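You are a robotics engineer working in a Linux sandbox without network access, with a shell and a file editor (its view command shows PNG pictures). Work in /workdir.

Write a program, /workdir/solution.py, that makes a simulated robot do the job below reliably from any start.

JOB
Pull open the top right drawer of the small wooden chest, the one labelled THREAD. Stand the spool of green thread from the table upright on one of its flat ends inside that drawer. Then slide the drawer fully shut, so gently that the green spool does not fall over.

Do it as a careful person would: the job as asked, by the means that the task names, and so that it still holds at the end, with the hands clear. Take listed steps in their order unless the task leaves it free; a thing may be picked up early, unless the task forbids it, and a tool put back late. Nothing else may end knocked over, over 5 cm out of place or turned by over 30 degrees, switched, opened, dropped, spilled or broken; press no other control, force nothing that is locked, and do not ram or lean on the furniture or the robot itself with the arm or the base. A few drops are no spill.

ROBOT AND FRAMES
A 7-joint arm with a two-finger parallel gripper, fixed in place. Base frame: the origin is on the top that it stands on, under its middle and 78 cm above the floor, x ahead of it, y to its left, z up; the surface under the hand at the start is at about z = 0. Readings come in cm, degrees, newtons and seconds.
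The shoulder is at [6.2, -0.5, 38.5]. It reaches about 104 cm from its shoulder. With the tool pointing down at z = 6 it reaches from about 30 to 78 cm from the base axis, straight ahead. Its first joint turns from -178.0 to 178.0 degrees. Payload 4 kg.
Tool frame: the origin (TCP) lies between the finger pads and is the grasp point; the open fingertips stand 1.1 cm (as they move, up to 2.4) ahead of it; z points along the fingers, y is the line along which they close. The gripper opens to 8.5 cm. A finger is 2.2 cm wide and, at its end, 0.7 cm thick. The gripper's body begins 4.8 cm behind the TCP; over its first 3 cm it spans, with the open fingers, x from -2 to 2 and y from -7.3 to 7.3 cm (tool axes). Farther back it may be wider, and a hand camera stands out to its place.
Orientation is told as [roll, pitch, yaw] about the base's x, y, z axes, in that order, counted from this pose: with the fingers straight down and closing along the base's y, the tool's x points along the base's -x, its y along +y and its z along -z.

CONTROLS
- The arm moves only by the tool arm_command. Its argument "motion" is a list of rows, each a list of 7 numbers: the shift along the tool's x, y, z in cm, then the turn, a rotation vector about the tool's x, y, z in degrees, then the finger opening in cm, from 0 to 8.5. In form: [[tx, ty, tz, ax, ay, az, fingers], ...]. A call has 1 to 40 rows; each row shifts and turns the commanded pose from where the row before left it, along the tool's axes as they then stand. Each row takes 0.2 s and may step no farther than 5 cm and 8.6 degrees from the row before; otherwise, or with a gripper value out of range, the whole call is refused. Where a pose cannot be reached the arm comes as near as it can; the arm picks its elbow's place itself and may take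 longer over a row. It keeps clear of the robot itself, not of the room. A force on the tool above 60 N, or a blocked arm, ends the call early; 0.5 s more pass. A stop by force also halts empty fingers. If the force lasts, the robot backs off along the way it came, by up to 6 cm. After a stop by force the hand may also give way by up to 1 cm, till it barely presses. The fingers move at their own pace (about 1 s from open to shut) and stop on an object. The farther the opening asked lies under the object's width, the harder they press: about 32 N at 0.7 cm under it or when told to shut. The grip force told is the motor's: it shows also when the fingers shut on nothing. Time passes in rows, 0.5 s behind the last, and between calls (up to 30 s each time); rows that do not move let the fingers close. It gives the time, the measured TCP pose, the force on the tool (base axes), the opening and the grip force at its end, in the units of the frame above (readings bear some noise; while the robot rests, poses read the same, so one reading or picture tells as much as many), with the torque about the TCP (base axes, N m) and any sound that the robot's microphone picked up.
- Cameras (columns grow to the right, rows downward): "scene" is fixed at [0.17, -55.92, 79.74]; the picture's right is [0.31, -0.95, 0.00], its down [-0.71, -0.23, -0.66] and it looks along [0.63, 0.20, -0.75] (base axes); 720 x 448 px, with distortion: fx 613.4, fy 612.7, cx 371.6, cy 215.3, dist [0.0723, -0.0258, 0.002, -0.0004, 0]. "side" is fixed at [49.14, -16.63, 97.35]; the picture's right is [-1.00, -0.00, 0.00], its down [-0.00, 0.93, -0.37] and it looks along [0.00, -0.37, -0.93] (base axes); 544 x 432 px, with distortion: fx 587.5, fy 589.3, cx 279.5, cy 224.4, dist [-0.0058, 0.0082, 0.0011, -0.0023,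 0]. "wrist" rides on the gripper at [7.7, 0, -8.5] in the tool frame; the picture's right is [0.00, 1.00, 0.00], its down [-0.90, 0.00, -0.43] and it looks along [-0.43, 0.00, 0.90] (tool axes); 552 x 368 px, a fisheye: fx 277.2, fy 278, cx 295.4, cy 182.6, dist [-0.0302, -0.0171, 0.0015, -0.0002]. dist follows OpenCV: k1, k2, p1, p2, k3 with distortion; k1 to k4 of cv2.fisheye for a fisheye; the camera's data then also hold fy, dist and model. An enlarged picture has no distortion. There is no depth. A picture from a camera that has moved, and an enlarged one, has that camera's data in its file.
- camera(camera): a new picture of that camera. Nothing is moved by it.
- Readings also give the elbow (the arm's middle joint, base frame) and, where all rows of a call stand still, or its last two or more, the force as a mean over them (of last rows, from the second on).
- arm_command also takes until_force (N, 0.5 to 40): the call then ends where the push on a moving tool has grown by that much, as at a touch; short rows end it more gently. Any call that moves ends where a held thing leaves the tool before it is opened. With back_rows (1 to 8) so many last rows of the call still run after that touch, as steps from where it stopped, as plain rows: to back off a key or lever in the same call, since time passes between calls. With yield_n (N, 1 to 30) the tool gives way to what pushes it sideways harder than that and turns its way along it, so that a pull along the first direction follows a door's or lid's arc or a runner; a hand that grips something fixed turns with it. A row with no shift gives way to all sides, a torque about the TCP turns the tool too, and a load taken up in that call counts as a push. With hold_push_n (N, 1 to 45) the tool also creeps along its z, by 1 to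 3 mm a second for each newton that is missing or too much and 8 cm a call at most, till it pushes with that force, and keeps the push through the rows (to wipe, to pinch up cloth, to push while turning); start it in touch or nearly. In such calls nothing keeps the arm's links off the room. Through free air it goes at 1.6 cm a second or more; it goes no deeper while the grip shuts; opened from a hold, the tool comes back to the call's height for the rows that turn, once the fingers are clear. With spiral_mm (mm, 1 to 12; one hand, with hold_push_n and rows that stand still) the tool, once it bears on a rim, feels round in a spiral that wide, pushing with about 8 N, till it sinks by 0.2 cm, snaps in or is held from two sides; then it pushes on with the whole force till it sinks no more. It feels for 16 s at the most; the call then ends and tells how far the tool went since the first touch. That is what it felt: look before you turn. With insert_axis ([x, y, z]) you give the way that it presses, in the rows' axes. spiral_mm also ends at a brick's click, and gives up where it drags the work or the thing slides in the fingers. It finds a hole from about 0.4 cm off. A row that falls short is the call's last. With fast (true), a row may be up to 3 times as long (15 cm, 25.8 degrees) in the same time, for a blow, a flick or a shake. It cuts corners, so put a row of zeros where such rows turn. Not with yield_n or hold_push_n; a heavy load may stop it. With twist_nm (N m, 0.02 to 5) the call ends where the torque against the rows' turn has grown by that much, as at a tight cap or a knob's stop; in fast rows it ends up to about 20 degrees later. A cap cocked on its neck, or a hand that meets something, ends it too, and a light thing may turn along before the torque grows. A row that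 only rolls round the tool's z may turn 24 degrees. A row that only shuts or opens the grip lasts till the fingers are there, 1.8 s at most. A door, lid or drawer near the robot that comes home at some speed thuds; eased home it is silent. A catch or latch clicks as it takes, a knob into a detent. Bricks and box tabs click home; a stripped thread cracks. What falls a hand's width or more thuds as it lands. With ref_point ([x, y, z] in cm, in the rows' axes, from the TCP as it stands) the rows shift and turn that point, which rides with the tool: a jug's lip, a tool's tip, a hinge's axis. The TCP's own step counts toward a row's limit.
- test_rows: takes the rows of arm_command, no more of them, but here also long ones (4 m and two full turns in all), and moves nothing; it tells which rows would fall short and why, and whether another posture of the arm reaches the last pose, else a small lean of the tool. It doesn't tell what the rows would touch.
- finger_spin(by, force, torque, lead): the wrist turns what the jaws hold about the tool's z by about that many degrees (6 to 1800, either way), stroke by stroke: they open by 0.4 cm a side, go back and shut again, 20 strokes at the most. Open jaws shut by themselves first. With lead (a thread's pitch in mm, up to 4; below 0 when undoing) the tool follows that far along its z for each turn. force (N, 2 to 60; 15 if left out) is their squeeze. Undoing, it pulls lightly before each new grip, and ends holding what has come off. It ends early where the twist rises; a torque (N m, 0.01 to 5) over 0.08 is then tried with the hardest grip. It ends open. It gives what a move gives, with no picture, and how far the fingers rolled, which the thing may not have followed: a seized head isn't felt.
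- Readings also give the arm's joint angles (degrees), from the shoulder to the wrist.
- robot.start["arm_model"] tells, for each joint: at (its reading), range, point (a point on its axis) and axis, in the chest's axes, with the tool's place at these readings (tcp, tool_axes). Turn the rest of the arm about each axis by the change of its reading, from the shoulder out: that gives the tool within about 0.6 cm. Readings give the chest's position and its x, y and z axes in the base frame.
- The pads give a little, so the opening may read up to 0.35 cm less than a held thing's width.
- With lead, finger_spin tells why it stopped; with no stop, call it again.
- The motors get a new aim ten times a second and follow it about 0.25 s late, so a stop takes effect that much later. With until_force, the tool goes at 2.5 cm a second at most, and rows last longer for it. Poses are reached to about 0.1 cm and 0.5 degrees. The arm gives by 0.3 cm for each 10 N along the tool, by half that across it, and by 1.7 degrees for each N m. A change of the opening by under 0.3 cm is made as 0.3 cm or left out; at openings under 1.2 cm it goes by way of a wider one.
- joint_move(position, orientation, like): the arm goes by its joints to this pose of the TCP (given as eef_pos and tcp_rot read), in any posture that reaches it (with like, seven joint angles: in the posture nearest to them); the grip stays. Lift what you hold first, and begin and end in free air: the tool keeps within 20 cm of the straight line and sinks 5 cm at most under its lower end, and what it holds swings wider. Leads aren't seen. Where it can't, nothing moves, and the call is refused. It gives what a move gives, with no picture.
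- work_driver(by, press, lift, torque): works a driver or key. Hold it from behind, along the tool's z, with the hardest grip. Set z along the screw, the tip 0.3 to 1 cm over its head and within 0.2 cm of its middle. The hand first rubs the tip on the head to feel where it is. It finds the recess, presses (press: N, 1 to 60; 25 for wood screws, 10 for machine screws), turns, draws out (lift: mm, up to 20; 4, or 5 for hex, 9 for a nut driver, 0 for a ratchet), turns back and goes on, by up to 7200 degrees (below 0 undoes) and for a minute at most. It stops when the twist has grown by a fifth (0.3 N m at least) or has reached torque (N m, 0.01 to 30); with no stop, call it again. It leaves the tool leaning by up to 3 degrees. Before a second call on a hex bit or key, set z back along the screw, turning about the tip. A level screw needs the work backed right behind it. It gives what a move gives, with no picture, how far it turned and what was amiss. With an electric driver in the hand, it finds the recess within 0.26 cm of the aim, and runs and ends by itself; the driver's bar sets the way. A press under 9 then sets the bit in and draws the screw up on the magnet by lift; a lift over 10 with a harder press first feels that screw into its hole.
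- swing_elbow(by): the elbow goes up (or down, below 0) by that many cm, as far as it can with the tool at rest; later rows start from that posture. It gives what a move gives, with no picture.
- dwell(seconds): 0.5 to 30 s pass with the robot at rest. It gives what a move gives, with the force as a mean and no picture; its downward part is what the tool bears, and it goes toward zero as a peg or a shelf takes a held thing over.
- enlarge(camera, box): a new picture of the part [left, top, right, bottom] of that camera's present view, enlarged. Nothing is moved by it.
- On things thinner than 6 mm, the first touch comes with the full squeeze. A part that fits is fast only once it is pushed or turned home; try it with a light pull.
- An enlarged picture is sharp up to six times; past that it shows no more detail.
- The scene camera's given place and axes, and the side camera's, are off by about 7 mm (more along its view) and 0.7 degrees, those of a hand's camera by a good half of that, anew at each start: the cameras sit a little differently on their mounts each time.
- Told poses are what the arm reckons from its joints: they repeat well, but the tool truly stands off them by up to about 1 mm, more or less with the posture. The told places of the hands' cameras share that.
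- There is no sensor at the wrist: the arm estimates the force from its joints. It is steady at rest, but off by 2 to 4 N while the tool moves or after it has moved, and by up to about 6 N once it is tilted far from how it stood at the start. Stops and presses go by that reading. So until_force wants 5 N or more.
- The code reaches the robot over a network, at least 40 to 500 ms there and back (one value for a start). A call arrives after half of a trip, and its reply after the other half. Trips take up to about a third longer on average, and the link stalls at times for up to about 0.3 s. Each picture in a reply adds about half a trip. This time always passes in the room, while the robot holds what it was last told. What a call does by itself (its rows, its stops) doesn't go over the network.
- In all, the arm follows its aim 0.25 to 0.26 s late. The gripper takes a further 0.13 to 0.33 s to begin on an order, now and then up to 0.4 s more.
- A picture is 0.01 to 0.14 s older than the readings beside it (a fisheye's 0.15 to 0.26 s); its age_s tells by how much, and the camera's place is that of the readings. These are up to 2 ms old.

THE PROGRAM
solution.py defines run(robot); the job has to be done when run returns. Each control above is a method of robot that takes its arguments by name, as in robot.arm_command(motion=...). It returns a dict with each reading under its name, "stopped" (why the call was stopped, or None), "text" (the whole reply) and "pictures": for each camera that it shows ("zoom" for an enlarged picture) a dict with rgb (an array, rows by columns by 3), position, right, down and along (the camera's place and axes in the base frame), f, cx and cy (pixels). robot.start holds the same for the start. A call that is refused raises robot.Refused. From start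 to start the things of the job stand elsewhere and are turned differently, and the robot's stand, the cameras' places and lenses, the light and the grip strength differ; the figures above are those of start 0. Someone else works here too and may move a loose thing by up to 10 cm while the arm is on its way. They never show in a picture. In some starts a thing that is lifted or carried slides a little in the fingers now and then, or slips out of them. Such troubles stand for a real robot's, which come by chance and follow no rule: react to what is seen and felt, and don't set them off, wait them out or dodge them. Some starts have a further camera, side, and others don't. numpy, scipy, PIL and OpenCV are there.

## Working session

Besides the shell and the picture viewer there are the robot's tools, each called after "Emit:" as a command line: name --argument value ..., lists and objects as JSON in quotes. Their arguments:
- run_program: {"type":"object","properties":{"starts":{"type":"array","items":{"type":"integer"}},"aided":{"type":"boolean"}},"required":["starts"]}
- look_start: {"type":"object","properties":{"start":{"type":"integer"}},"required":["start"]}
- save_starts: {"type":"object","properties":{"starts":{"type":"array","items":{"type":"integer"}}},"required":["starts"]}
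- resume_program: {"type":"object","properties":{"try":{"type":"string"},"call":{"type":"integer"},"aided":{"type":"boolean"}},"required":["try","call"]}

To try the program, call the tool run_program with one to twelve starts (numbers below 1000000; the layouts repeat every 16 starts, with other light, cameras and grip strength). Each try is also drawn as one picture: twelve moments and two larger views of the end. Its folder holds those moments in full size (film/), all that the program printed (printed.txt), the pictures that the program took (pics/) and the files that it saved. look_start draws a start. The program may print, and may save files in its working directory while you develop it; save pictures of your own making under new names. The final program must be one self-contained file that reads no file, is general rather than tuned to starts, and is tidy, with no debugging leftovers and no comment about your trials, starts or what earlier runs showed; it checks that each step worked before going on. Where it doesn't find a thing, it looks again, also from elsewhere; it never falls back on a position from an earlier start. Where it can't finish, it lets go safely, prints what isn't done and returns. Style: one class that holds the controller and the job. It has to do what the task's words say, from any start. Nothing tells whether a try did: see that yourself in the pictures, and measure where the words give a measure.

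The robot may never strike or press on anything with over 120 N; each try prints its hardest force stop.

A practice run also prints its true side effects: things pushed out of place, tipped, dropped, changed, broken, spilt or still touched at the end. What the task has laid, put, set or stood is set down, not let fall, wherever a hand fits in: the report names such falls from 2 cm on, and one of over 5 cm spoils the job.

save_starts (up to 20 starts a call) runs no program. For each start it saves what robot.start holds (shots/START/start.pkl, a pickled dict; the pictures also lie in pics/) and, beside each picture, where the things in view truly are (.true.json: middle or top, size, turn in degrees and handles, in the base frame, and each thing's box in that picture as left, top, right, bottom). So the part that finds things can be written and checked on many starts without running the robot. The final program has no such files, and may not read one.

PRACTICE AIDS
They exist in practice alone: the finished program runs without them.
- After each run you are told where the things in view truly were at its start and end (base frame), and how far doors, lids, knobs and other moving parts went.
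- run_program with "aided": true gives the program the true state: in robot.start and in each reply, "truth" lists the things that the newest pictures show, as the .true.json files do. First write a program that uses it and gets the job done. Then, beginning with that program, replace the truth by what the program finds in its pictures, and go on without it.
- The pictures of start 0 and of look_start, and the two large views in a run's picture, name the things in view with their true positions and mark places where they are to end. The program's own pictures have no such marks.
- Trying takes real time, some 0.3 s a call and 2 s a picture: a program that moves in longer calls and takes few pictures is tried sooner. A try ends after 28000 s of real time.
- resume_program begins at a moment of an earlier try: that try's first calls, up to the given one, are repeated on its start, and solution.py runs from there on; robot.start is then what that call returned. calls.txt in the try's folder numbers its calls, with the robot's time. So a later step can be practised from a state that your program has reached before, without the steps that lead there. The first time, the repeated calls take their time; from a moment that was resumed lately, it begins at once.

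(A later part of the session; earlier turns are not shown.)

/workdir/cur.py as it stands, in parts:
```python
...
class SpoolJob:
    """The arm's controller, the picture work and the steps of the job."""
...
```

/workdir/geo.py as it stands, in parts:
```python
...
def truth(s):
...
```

View /workdir/view/m.jpg

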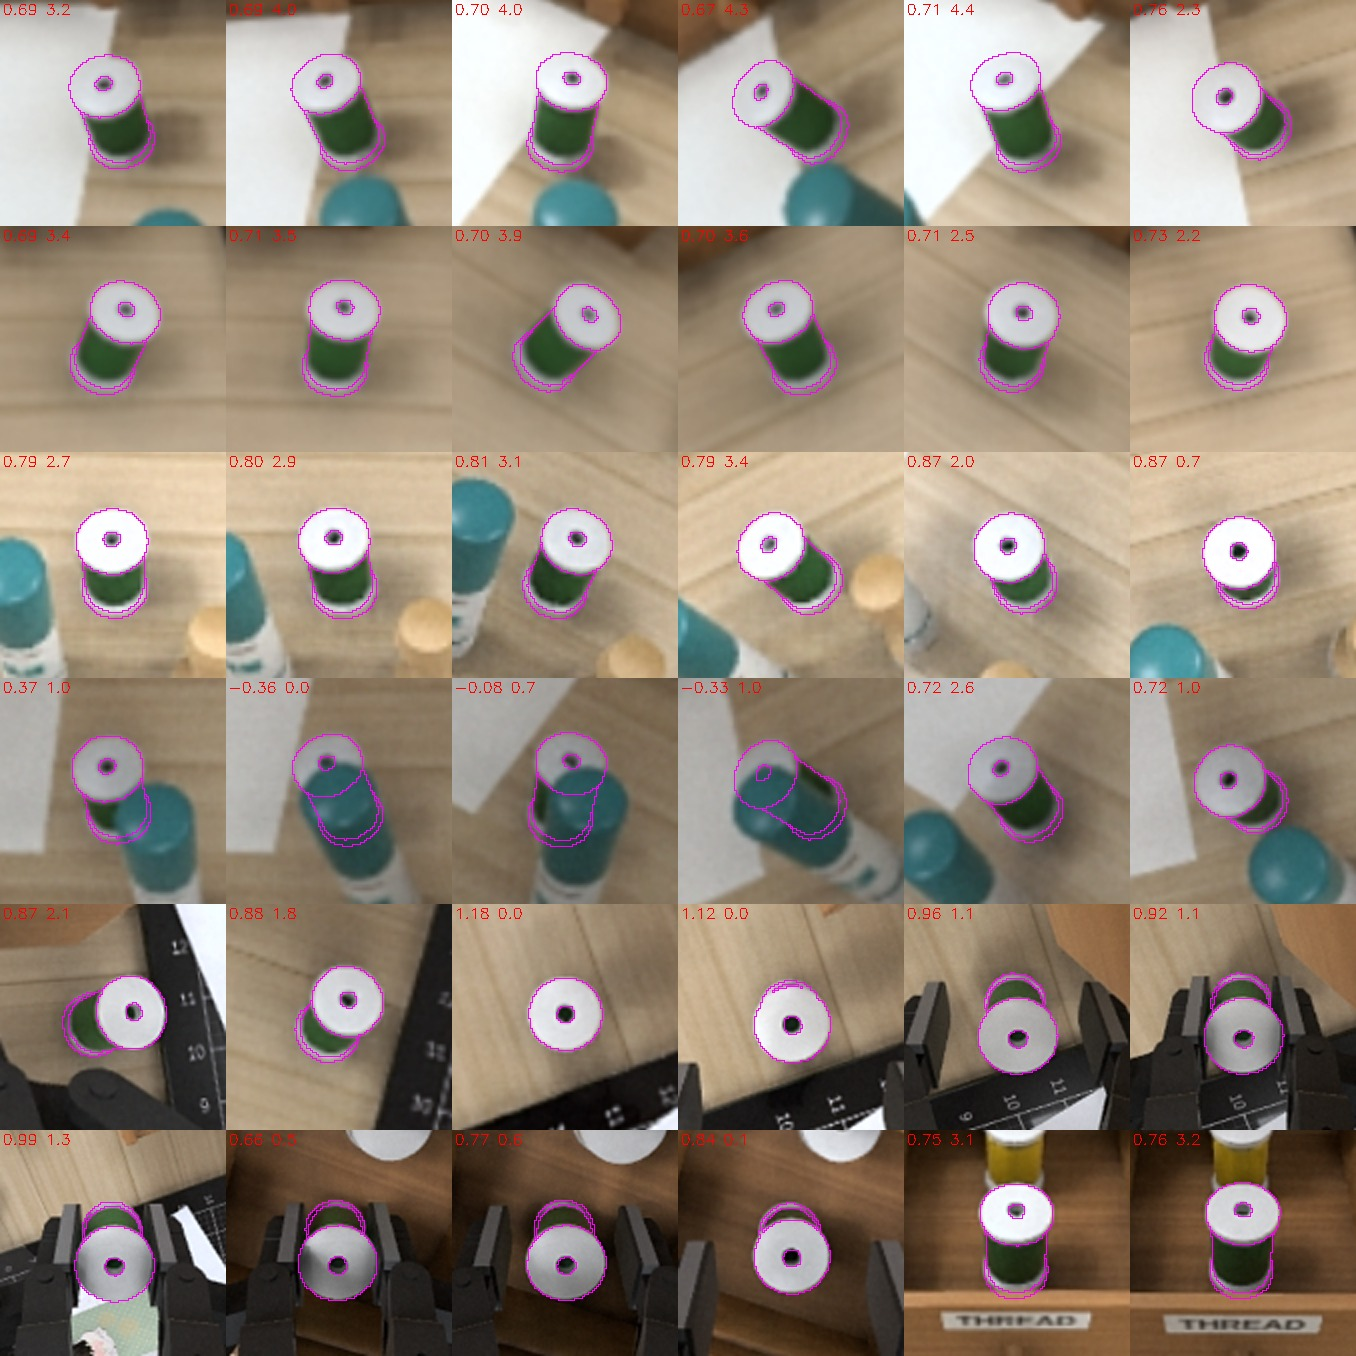

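```bash
cd /workdir; sed -n '/^def run/,$p' runs/004_start11/solution.py; cut -c1-220 runs/004_start11/printed.txt | tail -32; python3 -c "
import cur,types,geo
st=geo.truth(0)[0]; j=cur.SpoolJob(types.SimpleNamespace(start=st)); print(j.arm_length,j.hand_length,j.shoulder,st['arm_model']['range'])"
```

```text
def run(robot):
    j=J(robot)
    sp=[np.array(t['centre']) for t in robot.start['truth'] if t['name']=='thread spool']; sp=min(sp,key=lambda p:np.linalg.norm(p-j.h)); sl=j.C.T@(sp-j.o)
    R=j.ori(47,125); p=j.W([-17,27,36])-R@[7.7,0,-8.5]
    j.last=robot.joint_move(position=[float(v) for v in p],orientation=[float(v) for v in Ro.from_matrix(R@R0).as_euler('xyz',degrees=True)],like=[float(np.degrees(np.arctan2(p[1],p[0]))),40,0,80,0,40,0])
    j.camgo([-17,27,36],47,125)
    j.camgo([-6,30,35],47,100)
    j.camgo([0,27,38],42,90)
    j.camgo([3,31,33],50,90)
    j.camgo([13,27,35],47,70)
    j.camgo([0,15,32],40,90)
    j.go(j.W([0,5,14.7]),j.ori(45),grip=4.5); j.pic()
    j.go(j.W([0,1.3,11.0]),j.ori(45),step=0.7)
    j.grip=0; j.cmd([[0,0,0,0,0,0,0]]*2,yield_n=5)
    p,R=j.pose(); j.go(p+j.C[:,1]*10,R,step=0.6,yield_n=8); j.pic()
    j.grip=4.5; j.cmd([[0,0,0,0,0,0,4.5]]*2)
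    p,R=j.pose(); j.go(p-R[:,2]*5+[0,0,3],R,step=1)
    j.camgo([-6,22,33],42,110)
    R=j.ori(20,160); g=sp+[0,0,1.4]
    j.go(g-R[:,2]*16,R,grip=5.5); j.pic()
    j.go(g-R[:,2]*6,R); j.pic()
    j.go(g,R,step=1); j.pic()
    j.grip=0; j.cmd([[0,0,0,0,0,0,0]]*2); j.pic()
    j.go(g+[0,0,1.5],R,step=0.5); j.pic()
    j.go(g+[0,0,15],R,step=1.5); j.pic(); j.pic('scene'); j.pic('side')
    R=j.ori(20,110); g=j.W([0,3.3,7.7+3.6])
    j.go(g+[0,0,7.5],R,step=1.5); j.pic()
    j.go(g+[0,0,0.8],R,step=1); j.pic()
    j.go(g+[0,0,-0.6],R,step=0.15,until_force=6); j.pic()
    j.grip=4.5; j.cmd([[0,0,0,0,0,0,4.5]]*2); j.pic()
    p,R=j.pose(); j.go(p+[0,0,6],R,step=1); j.pic()
    j.camgo([0,18,30],45,90)
    j.go(j.W([0,15,14.7]),j.ori(45),grip=4.5); j.pic()
    j.go(j.W([0,11.2,11.0]),j.ori(45),step=0.7)
    j.grip=0; j.cmd([[0,0,0,0,0,0,0]]*2,yield_n=5)
    p,R=j.pose(); j.go(p-j.C[:,1]*9,R,step=0.4,yield_n=8); j.pic()
    p,R=j.pose(); j.go(p-j.C[:,1]*1.6,R,step=0.15,until_force=10); j.pic()
    j.grip=4.5; j.cmd([[0,0,0,0,0,0,4.5]]*2)
    p,R=j.pose(); j.go(p-R[:,2]*5+[0,0,3],R,step=1)
    j.camgo([0,18,30],45,90)
    sc=robot.start['pictures']['scene']
    for k,(az,g) in enumerate(((0,8.5),(90,8.5),(90,3.0))):
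        a=sc['along']; pt=sc['position']+a*(28-sc['position'][2])/a[2]
        R=j.ori(0,np.degrees(np.arctan2(*(j.C.T@-a)[1::-1]))+az); j.go(pt-[0,0,6],R,grip=g); j.cmd([[0,0,0,0,0,0,g]]*3)
        j.save(robot.enlarge(camera='scene',box=[170,10,570,410]))
-- {} time: 22.1 | eef_pos: [4.8, -76.7, 11.03] | tcp_rot: [0.2, 44.8, 45.3] | force: [2.2, 1.5, 0.4] | mean force: [2.11, 1.34, 0.25] | wrist_torque: [0.13, 0.36, -0.27] | gripper_width: 4.52 | finger_force: 0.0 | joint
-- {'yield_n': 5} time: 23.7 | eef_pos: [4.85, -76.76, 11.07] | tcp_rot: [0.1, 44.9, 44.8] | force: [2.0, 0.9, -0.3] | mean force: [1.82, 0.78, -0.25] | wrist_torque: [-0.09, 0.27, -0.48] | gripper_width: 1.81 | finger_f
-- {'yield_n': 8} time: 28.1 | eef_pos: [11.82, -69.81, 11.07] | tcp_rot: [-0.5, 44.9, 44.4] | force: [-0.7, -3.7, 0.2] | mean force: [-0.97, -4.26, 0.17] | wrist_torque: [-0.08, -0.06, -0.26] | gripper_width: 1.81 | fin
-- {} time: 30.2 | eef_pos: [11.83, -69.81, 11.07] | tcp_rot: [-0.5, 44.8, 44.4] | force: [0.5, 0.9, 0.3] | mean force: [0.6, 0.69, 0.29] | wrist_torque: [-0.07, -0.06, -0.18] | gripper_width: 4.56 | finger_force: 0.1 | 
-- {} time: 32.8 | eef_pos: [14.43, -67.06, 17.54] | tcp_rot: [-0.7, 44.8, 44.4] | force: [1.7, 0.0, 0.0] | mean force: [1.7, 0.06, 0.03] | wrist_torque: [0.14, 0.25, -0.57] | gripper_width: 4.56 | finger_force: 0.0 | jo
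-- {} time: 34.6 | eef_pos: [15.26, -57.93, 21.53] | tcp_rot: [-0.3, 41.9, 65.0] | force: [0.8, 0.3, 0.3] | mean force: [0.8, 0.24, 0.21] | wrist_torque: [0.12, 0.02, -0.26] | gripper_width: 4.56 | finger_force: 0.1 | jo
-- {} time: 37.2 | eef_pos: [2.22, -59.09, 18.65] | tcp_rot: [0.0, 20.0, 114.8] | force: [0.7, 0.0, 1.4] | mean force: [0.65, -0.08, 1.39] | wrist_torque: [0.29, 0.03, 0.14] | gripper_width: 5.52 | finger_force: 0.1 | jo
-- {} time: 39.1 | eef_pos: [3.7, -62.25, 9.25] | tcp_rot: [0.0, 19.9, 115.3] | force: [1.0, -1.7, 0.4] | mean force: [0.88, -1.73, 0.18] | wrist_torque: [0.46, 0.09, -0.14] | gripper_width: 5.56 | finger_force: 0.0 | jo
-- {} time: 41.6 | eef_pos: [4.6, -64.13, 3.55] | tcp_rot: [0.0, 19.9, 114.8] | force: [-0.1, -0.4, 1.2] | mean force: [-0.09, -0.55, 1.09] | wrist_torque: [0.14, 0.0, -0.05] | gripper_width: 5.52 | finger_force: 0.1 | j
-- {} time: 43.5 | eef_pos: [4.6, -64.14, 3.59] | tcp_rot: [0.0, 19.9, 114.8] | force: [0.0, -0.4, 1.5] | mean force: [-0.08, -0.4, 1.37] | wrist_torque: [0.14, 0.0, -0.06] | gripper_width: 2.72 | finger_force: 23.7 | jo
-- {} time: 45.5 | eef_pos: [4.58, -64.07, 5.12] | tcp_rot: [0.0, 19.9, 114.8] | force: [0.1, 0.4, -0.2] | mean force: [0.07, 0.33, -0.09] | wrist_torque: [0.02, -0.01, -0.27] | gripper_width: 2.72 | finger_force: 23.4 |
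-- {} time: 48.4 | eef_pos: [4.51, -64.04, 18.64] | tcp_rot: [0.1, 20.1, 115.3] | force: [0.2, -1.3, 0.1] | mean force: [0.06, -1.16, 0.4] | wrist_torque: [0.36, 0.05, -0.06] | gripper_width: 2.72 | finger_force: 23.8 | 
-- {} time: 51.4 | eef_pos: [6.31, -75.41, 18.76] | tcp_rot: [0.0, 20.0, 65.0] | force: [1.3, -0.3, 1.4] | mean force: [0.88, -0.33, 1.66] | wrist_torque: [0.24, 0.23, -0.13] | gripper_width: 2.72 | finger_force: 24.0 | 
-- {} time: 53.9 | eef_pos: [6.28, -75.38, 12.18] | tcp_rot: [0.0, 19.9, 65.0] | force: [-0.1, 0.1, 1.4] | mean force: [-0.11, 0.14, 1.37] | wrist_torque: [0.23, -0.04, -0.13] | gripper_width: 2.72 | finger_force: 24.0 |
-- {'until_force': 6} time: 56.7 | eef_pos: [6.22, -75.38, 11.3] | tcp_rot: [-0.1, 20.0, 65.0] | force: [1.4, 0.9, 2.0] | wrist_torque: [-0.02, 0.16, -0.26] | gripper_width: 2.72 | finger_force: 23.8 | joint angles: [-79
-- {} time: 58.3 | eef_pos: [6.22, -75.37, 11.28] | tcp_rot: [0.0, 19.9, 65.0] | force: [1.4, 1.1, 1.4] | mean force: [1.39, 1.1, 1.57] | wrist_torque: [0.0, 0.18, -0.26] | gripper_width: 4.48 | finger_force: 0.1 | joint
-- {} time: 60.8 | eef_pos: [6.28, -75.32, 17.32] | tcp_rot: [0.0, 19.9, 65.0] | force: [0.3, -1.2, -0.2] | mean force: [0.37, -1.1, -0.06] | wrist_torque: [0.16, 0.06, -0.22] | gripper_width: 4.48 | finger_force: 0.2 | 
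-- {} time: 62.9 | eef_pos: [16.22, -65.36, 18.52] | tcp_rot: [-0.4, 45.0, 44.6] | force: [1.8, 0.4, -1.1] | mean force: [1.78, 0.82, -0.65] | wrist_torque: [-0.08, 0.12, -0.21] | gripper_width: 4.48 | finger_force: 0.2 
-- {} time: 64.4 | eef_pos: [14.48, -67.11, 14.65] | tcp_rot: [0.2, 45.2, 45.1] | force: [1.9, 0.7, -0.3] | mean force: [1.82, 0.3, -0.35] | wrist_torque: [-0.01, 0.27, -0.37] | gripper_width: 4.48 | finger_force: 0.2 | 
-- {} time: 67.2 | eef_pos: [11.75, -69.79, 10.96] | tcp_rot: [-0.2, 44.8, 44.8] | force: [1.0, 0.1, 1.1] | mean force: [0.74, 0.24, 0.65] | wrist_torque: [0.37, 0.25, -0.1] | gripper_width: 4.48 | finger_force: 0.1 | jo
-- {'yield_n': 5} time: 68.8 | eef_pos: [11.8, -69.81, 10.99] | tcp_rot: [-0.2, 44.8, 44.8] | force: [1.8, -1.0, 1.2] | mean force: [1.47, -0.58, 1.17] | wrist_torque: [0.25, 0.24, -0.22] | gripper_width: 1.81 | finger_f
-- {'yield_n': 8} time: 74.3 | eef_pos: [5.57, -76.04, 10.99] | tcp_rot: [0.0, 44.6, 45.0] | force: [5.1, 3.4, 0.4] | mean force: [5.18, 3.6, 0.52] | wrist_torque: [0.34, 0.22, -0.19] | gripper_width: 1.81 | finger_force
-- {'until_force': 10} time: 77.5 | eef_pos: [4.83, -76.8, 10.99] | tcp_rot: [0.2, 44.4, 45.0] | force: [2.5, 0.2, -0.7] | wrist_torque: [0.09, 0.32, -0.09] | gripper_width: 1.81 | finger_force: 24.3 | joint angles: [-58
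-- {} time: 79.2 | eef_pos: [4.83, -76.8, 10.99] | tcp_rot: [0.2, 44.4, 45.0] | force: [1.7, 0.4, -0.4] | mean force: [1.93, 0.34, -0.54] | wrist_torque: [0.21, 0.34, -0.11] | gripper_width: 4.56 | finger_force: 0.1 | jo
-- {} time: 81.8 | eef_pos: [7.34, -74.35, 17.49] | tcp_rot: [0.2, 44.5, 45.0] | force: [2.5, 1.0, 0.0] | mean force: [2.56, 1.08, 0.15] | wrist_torque: [0.05, 0.26, -0.37] | gripper_width: 4.52 | finger_force: 0.1 | joi
-- {} time: 83.8 | eef_pos: [16.15, -65.29, 18.58] | tcp_rot: [0.2, 44.9, 45.3] | force: [0.5, 0.2, -0.7] | mean force: [0.69, 0.51, -0.7] | wrist_torque: [0.1, 0.03, -0.23] | gripper_width: 4.52 | finger_force: 0.0 | jo
-- {} time: 86.3 | eef_pos: [8.24, -57.2, 21.96] | tcp_rot: [-0.1, 0.2, 12.5] | force: [0.8, -0.4, 1.1] | mean force: [0.68, -0.18, 1.21] | wrist_torque: [0.27, 0.19, -0.01] | gripper_width: 8.53 | finger_force: 0.1 | jo
-- {} time: 87.5 | eef_pos: [8.24, -57.2, 21.97] | tcp_rot: [-0.1, 0.2, 12.6] | force: [0.8, -0.5, 1.1] | mean force: [0.82, -0.47, 1.1] | wrist_torque: [0.27, 0.21, -0.01] | gripper_width: 8.53 | finger_force: 0.0 | joi
-- {} time: 91.0 | eef_pos: [8.1, -57.18, 21.93] | tcp_rot: [0.0, 0.3, 102.9] | force: [0.5, 0.0, 0.8] | mean force: [0.64, 0.1, 0.71] | wrist_torque: [0.18, 0.16, -0.06] | gripper_width: 8.53 | finger_force: 0.1 | joint
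-- {} time: 92.2 | eef_pos: [8.1, -57.18, 21.92] | tcp_rot: [0.0, 0.2, 102.8] | force: [0.5, 0.1, 0.9] | mean force: [0.52, 0.08, 0.81] | wrist_torque: [0.17, 0.17, -0.06] | gripper_width: 8.53 | finger_force: 0.1 | join
-- {} time: 94.0 | eef_pos: [8.12, -57.2, 21.97] | tcp_rot: [-0.1, -0.2, 102.8] | force: [-0.1, -0.4, 1.8] | mean force: [0.06, -0.4, 1.71] | wrist_torque: [0.18, 0.0, -0.29] | gripper_width: 3.0 | finger_force: 0.0 | jo
-- {} time: 95.2 | eef_pos: [8.12, -57.2, 21.98] | tcp_rot: [-0.1, -0.2, 102.8] | force: [-0.1, -0.4, 1.7] | mean force: [-0.05, -0.47, 1.75] | wrist_torque: [0.18, -0.01, -0.29] | gripper_width: 3.0 | finger_force: 0.0 
73.53237900806752 30.950001615508846 [ 6.22 -0.5  38.49] [[-175.0, 175.0], [-126.0, 126.0], [-175.0, 175.0], [2.0, 145.0], [-175.0, 175.0], [-117.0, 117.0], [-175.0, 175.0]]
```

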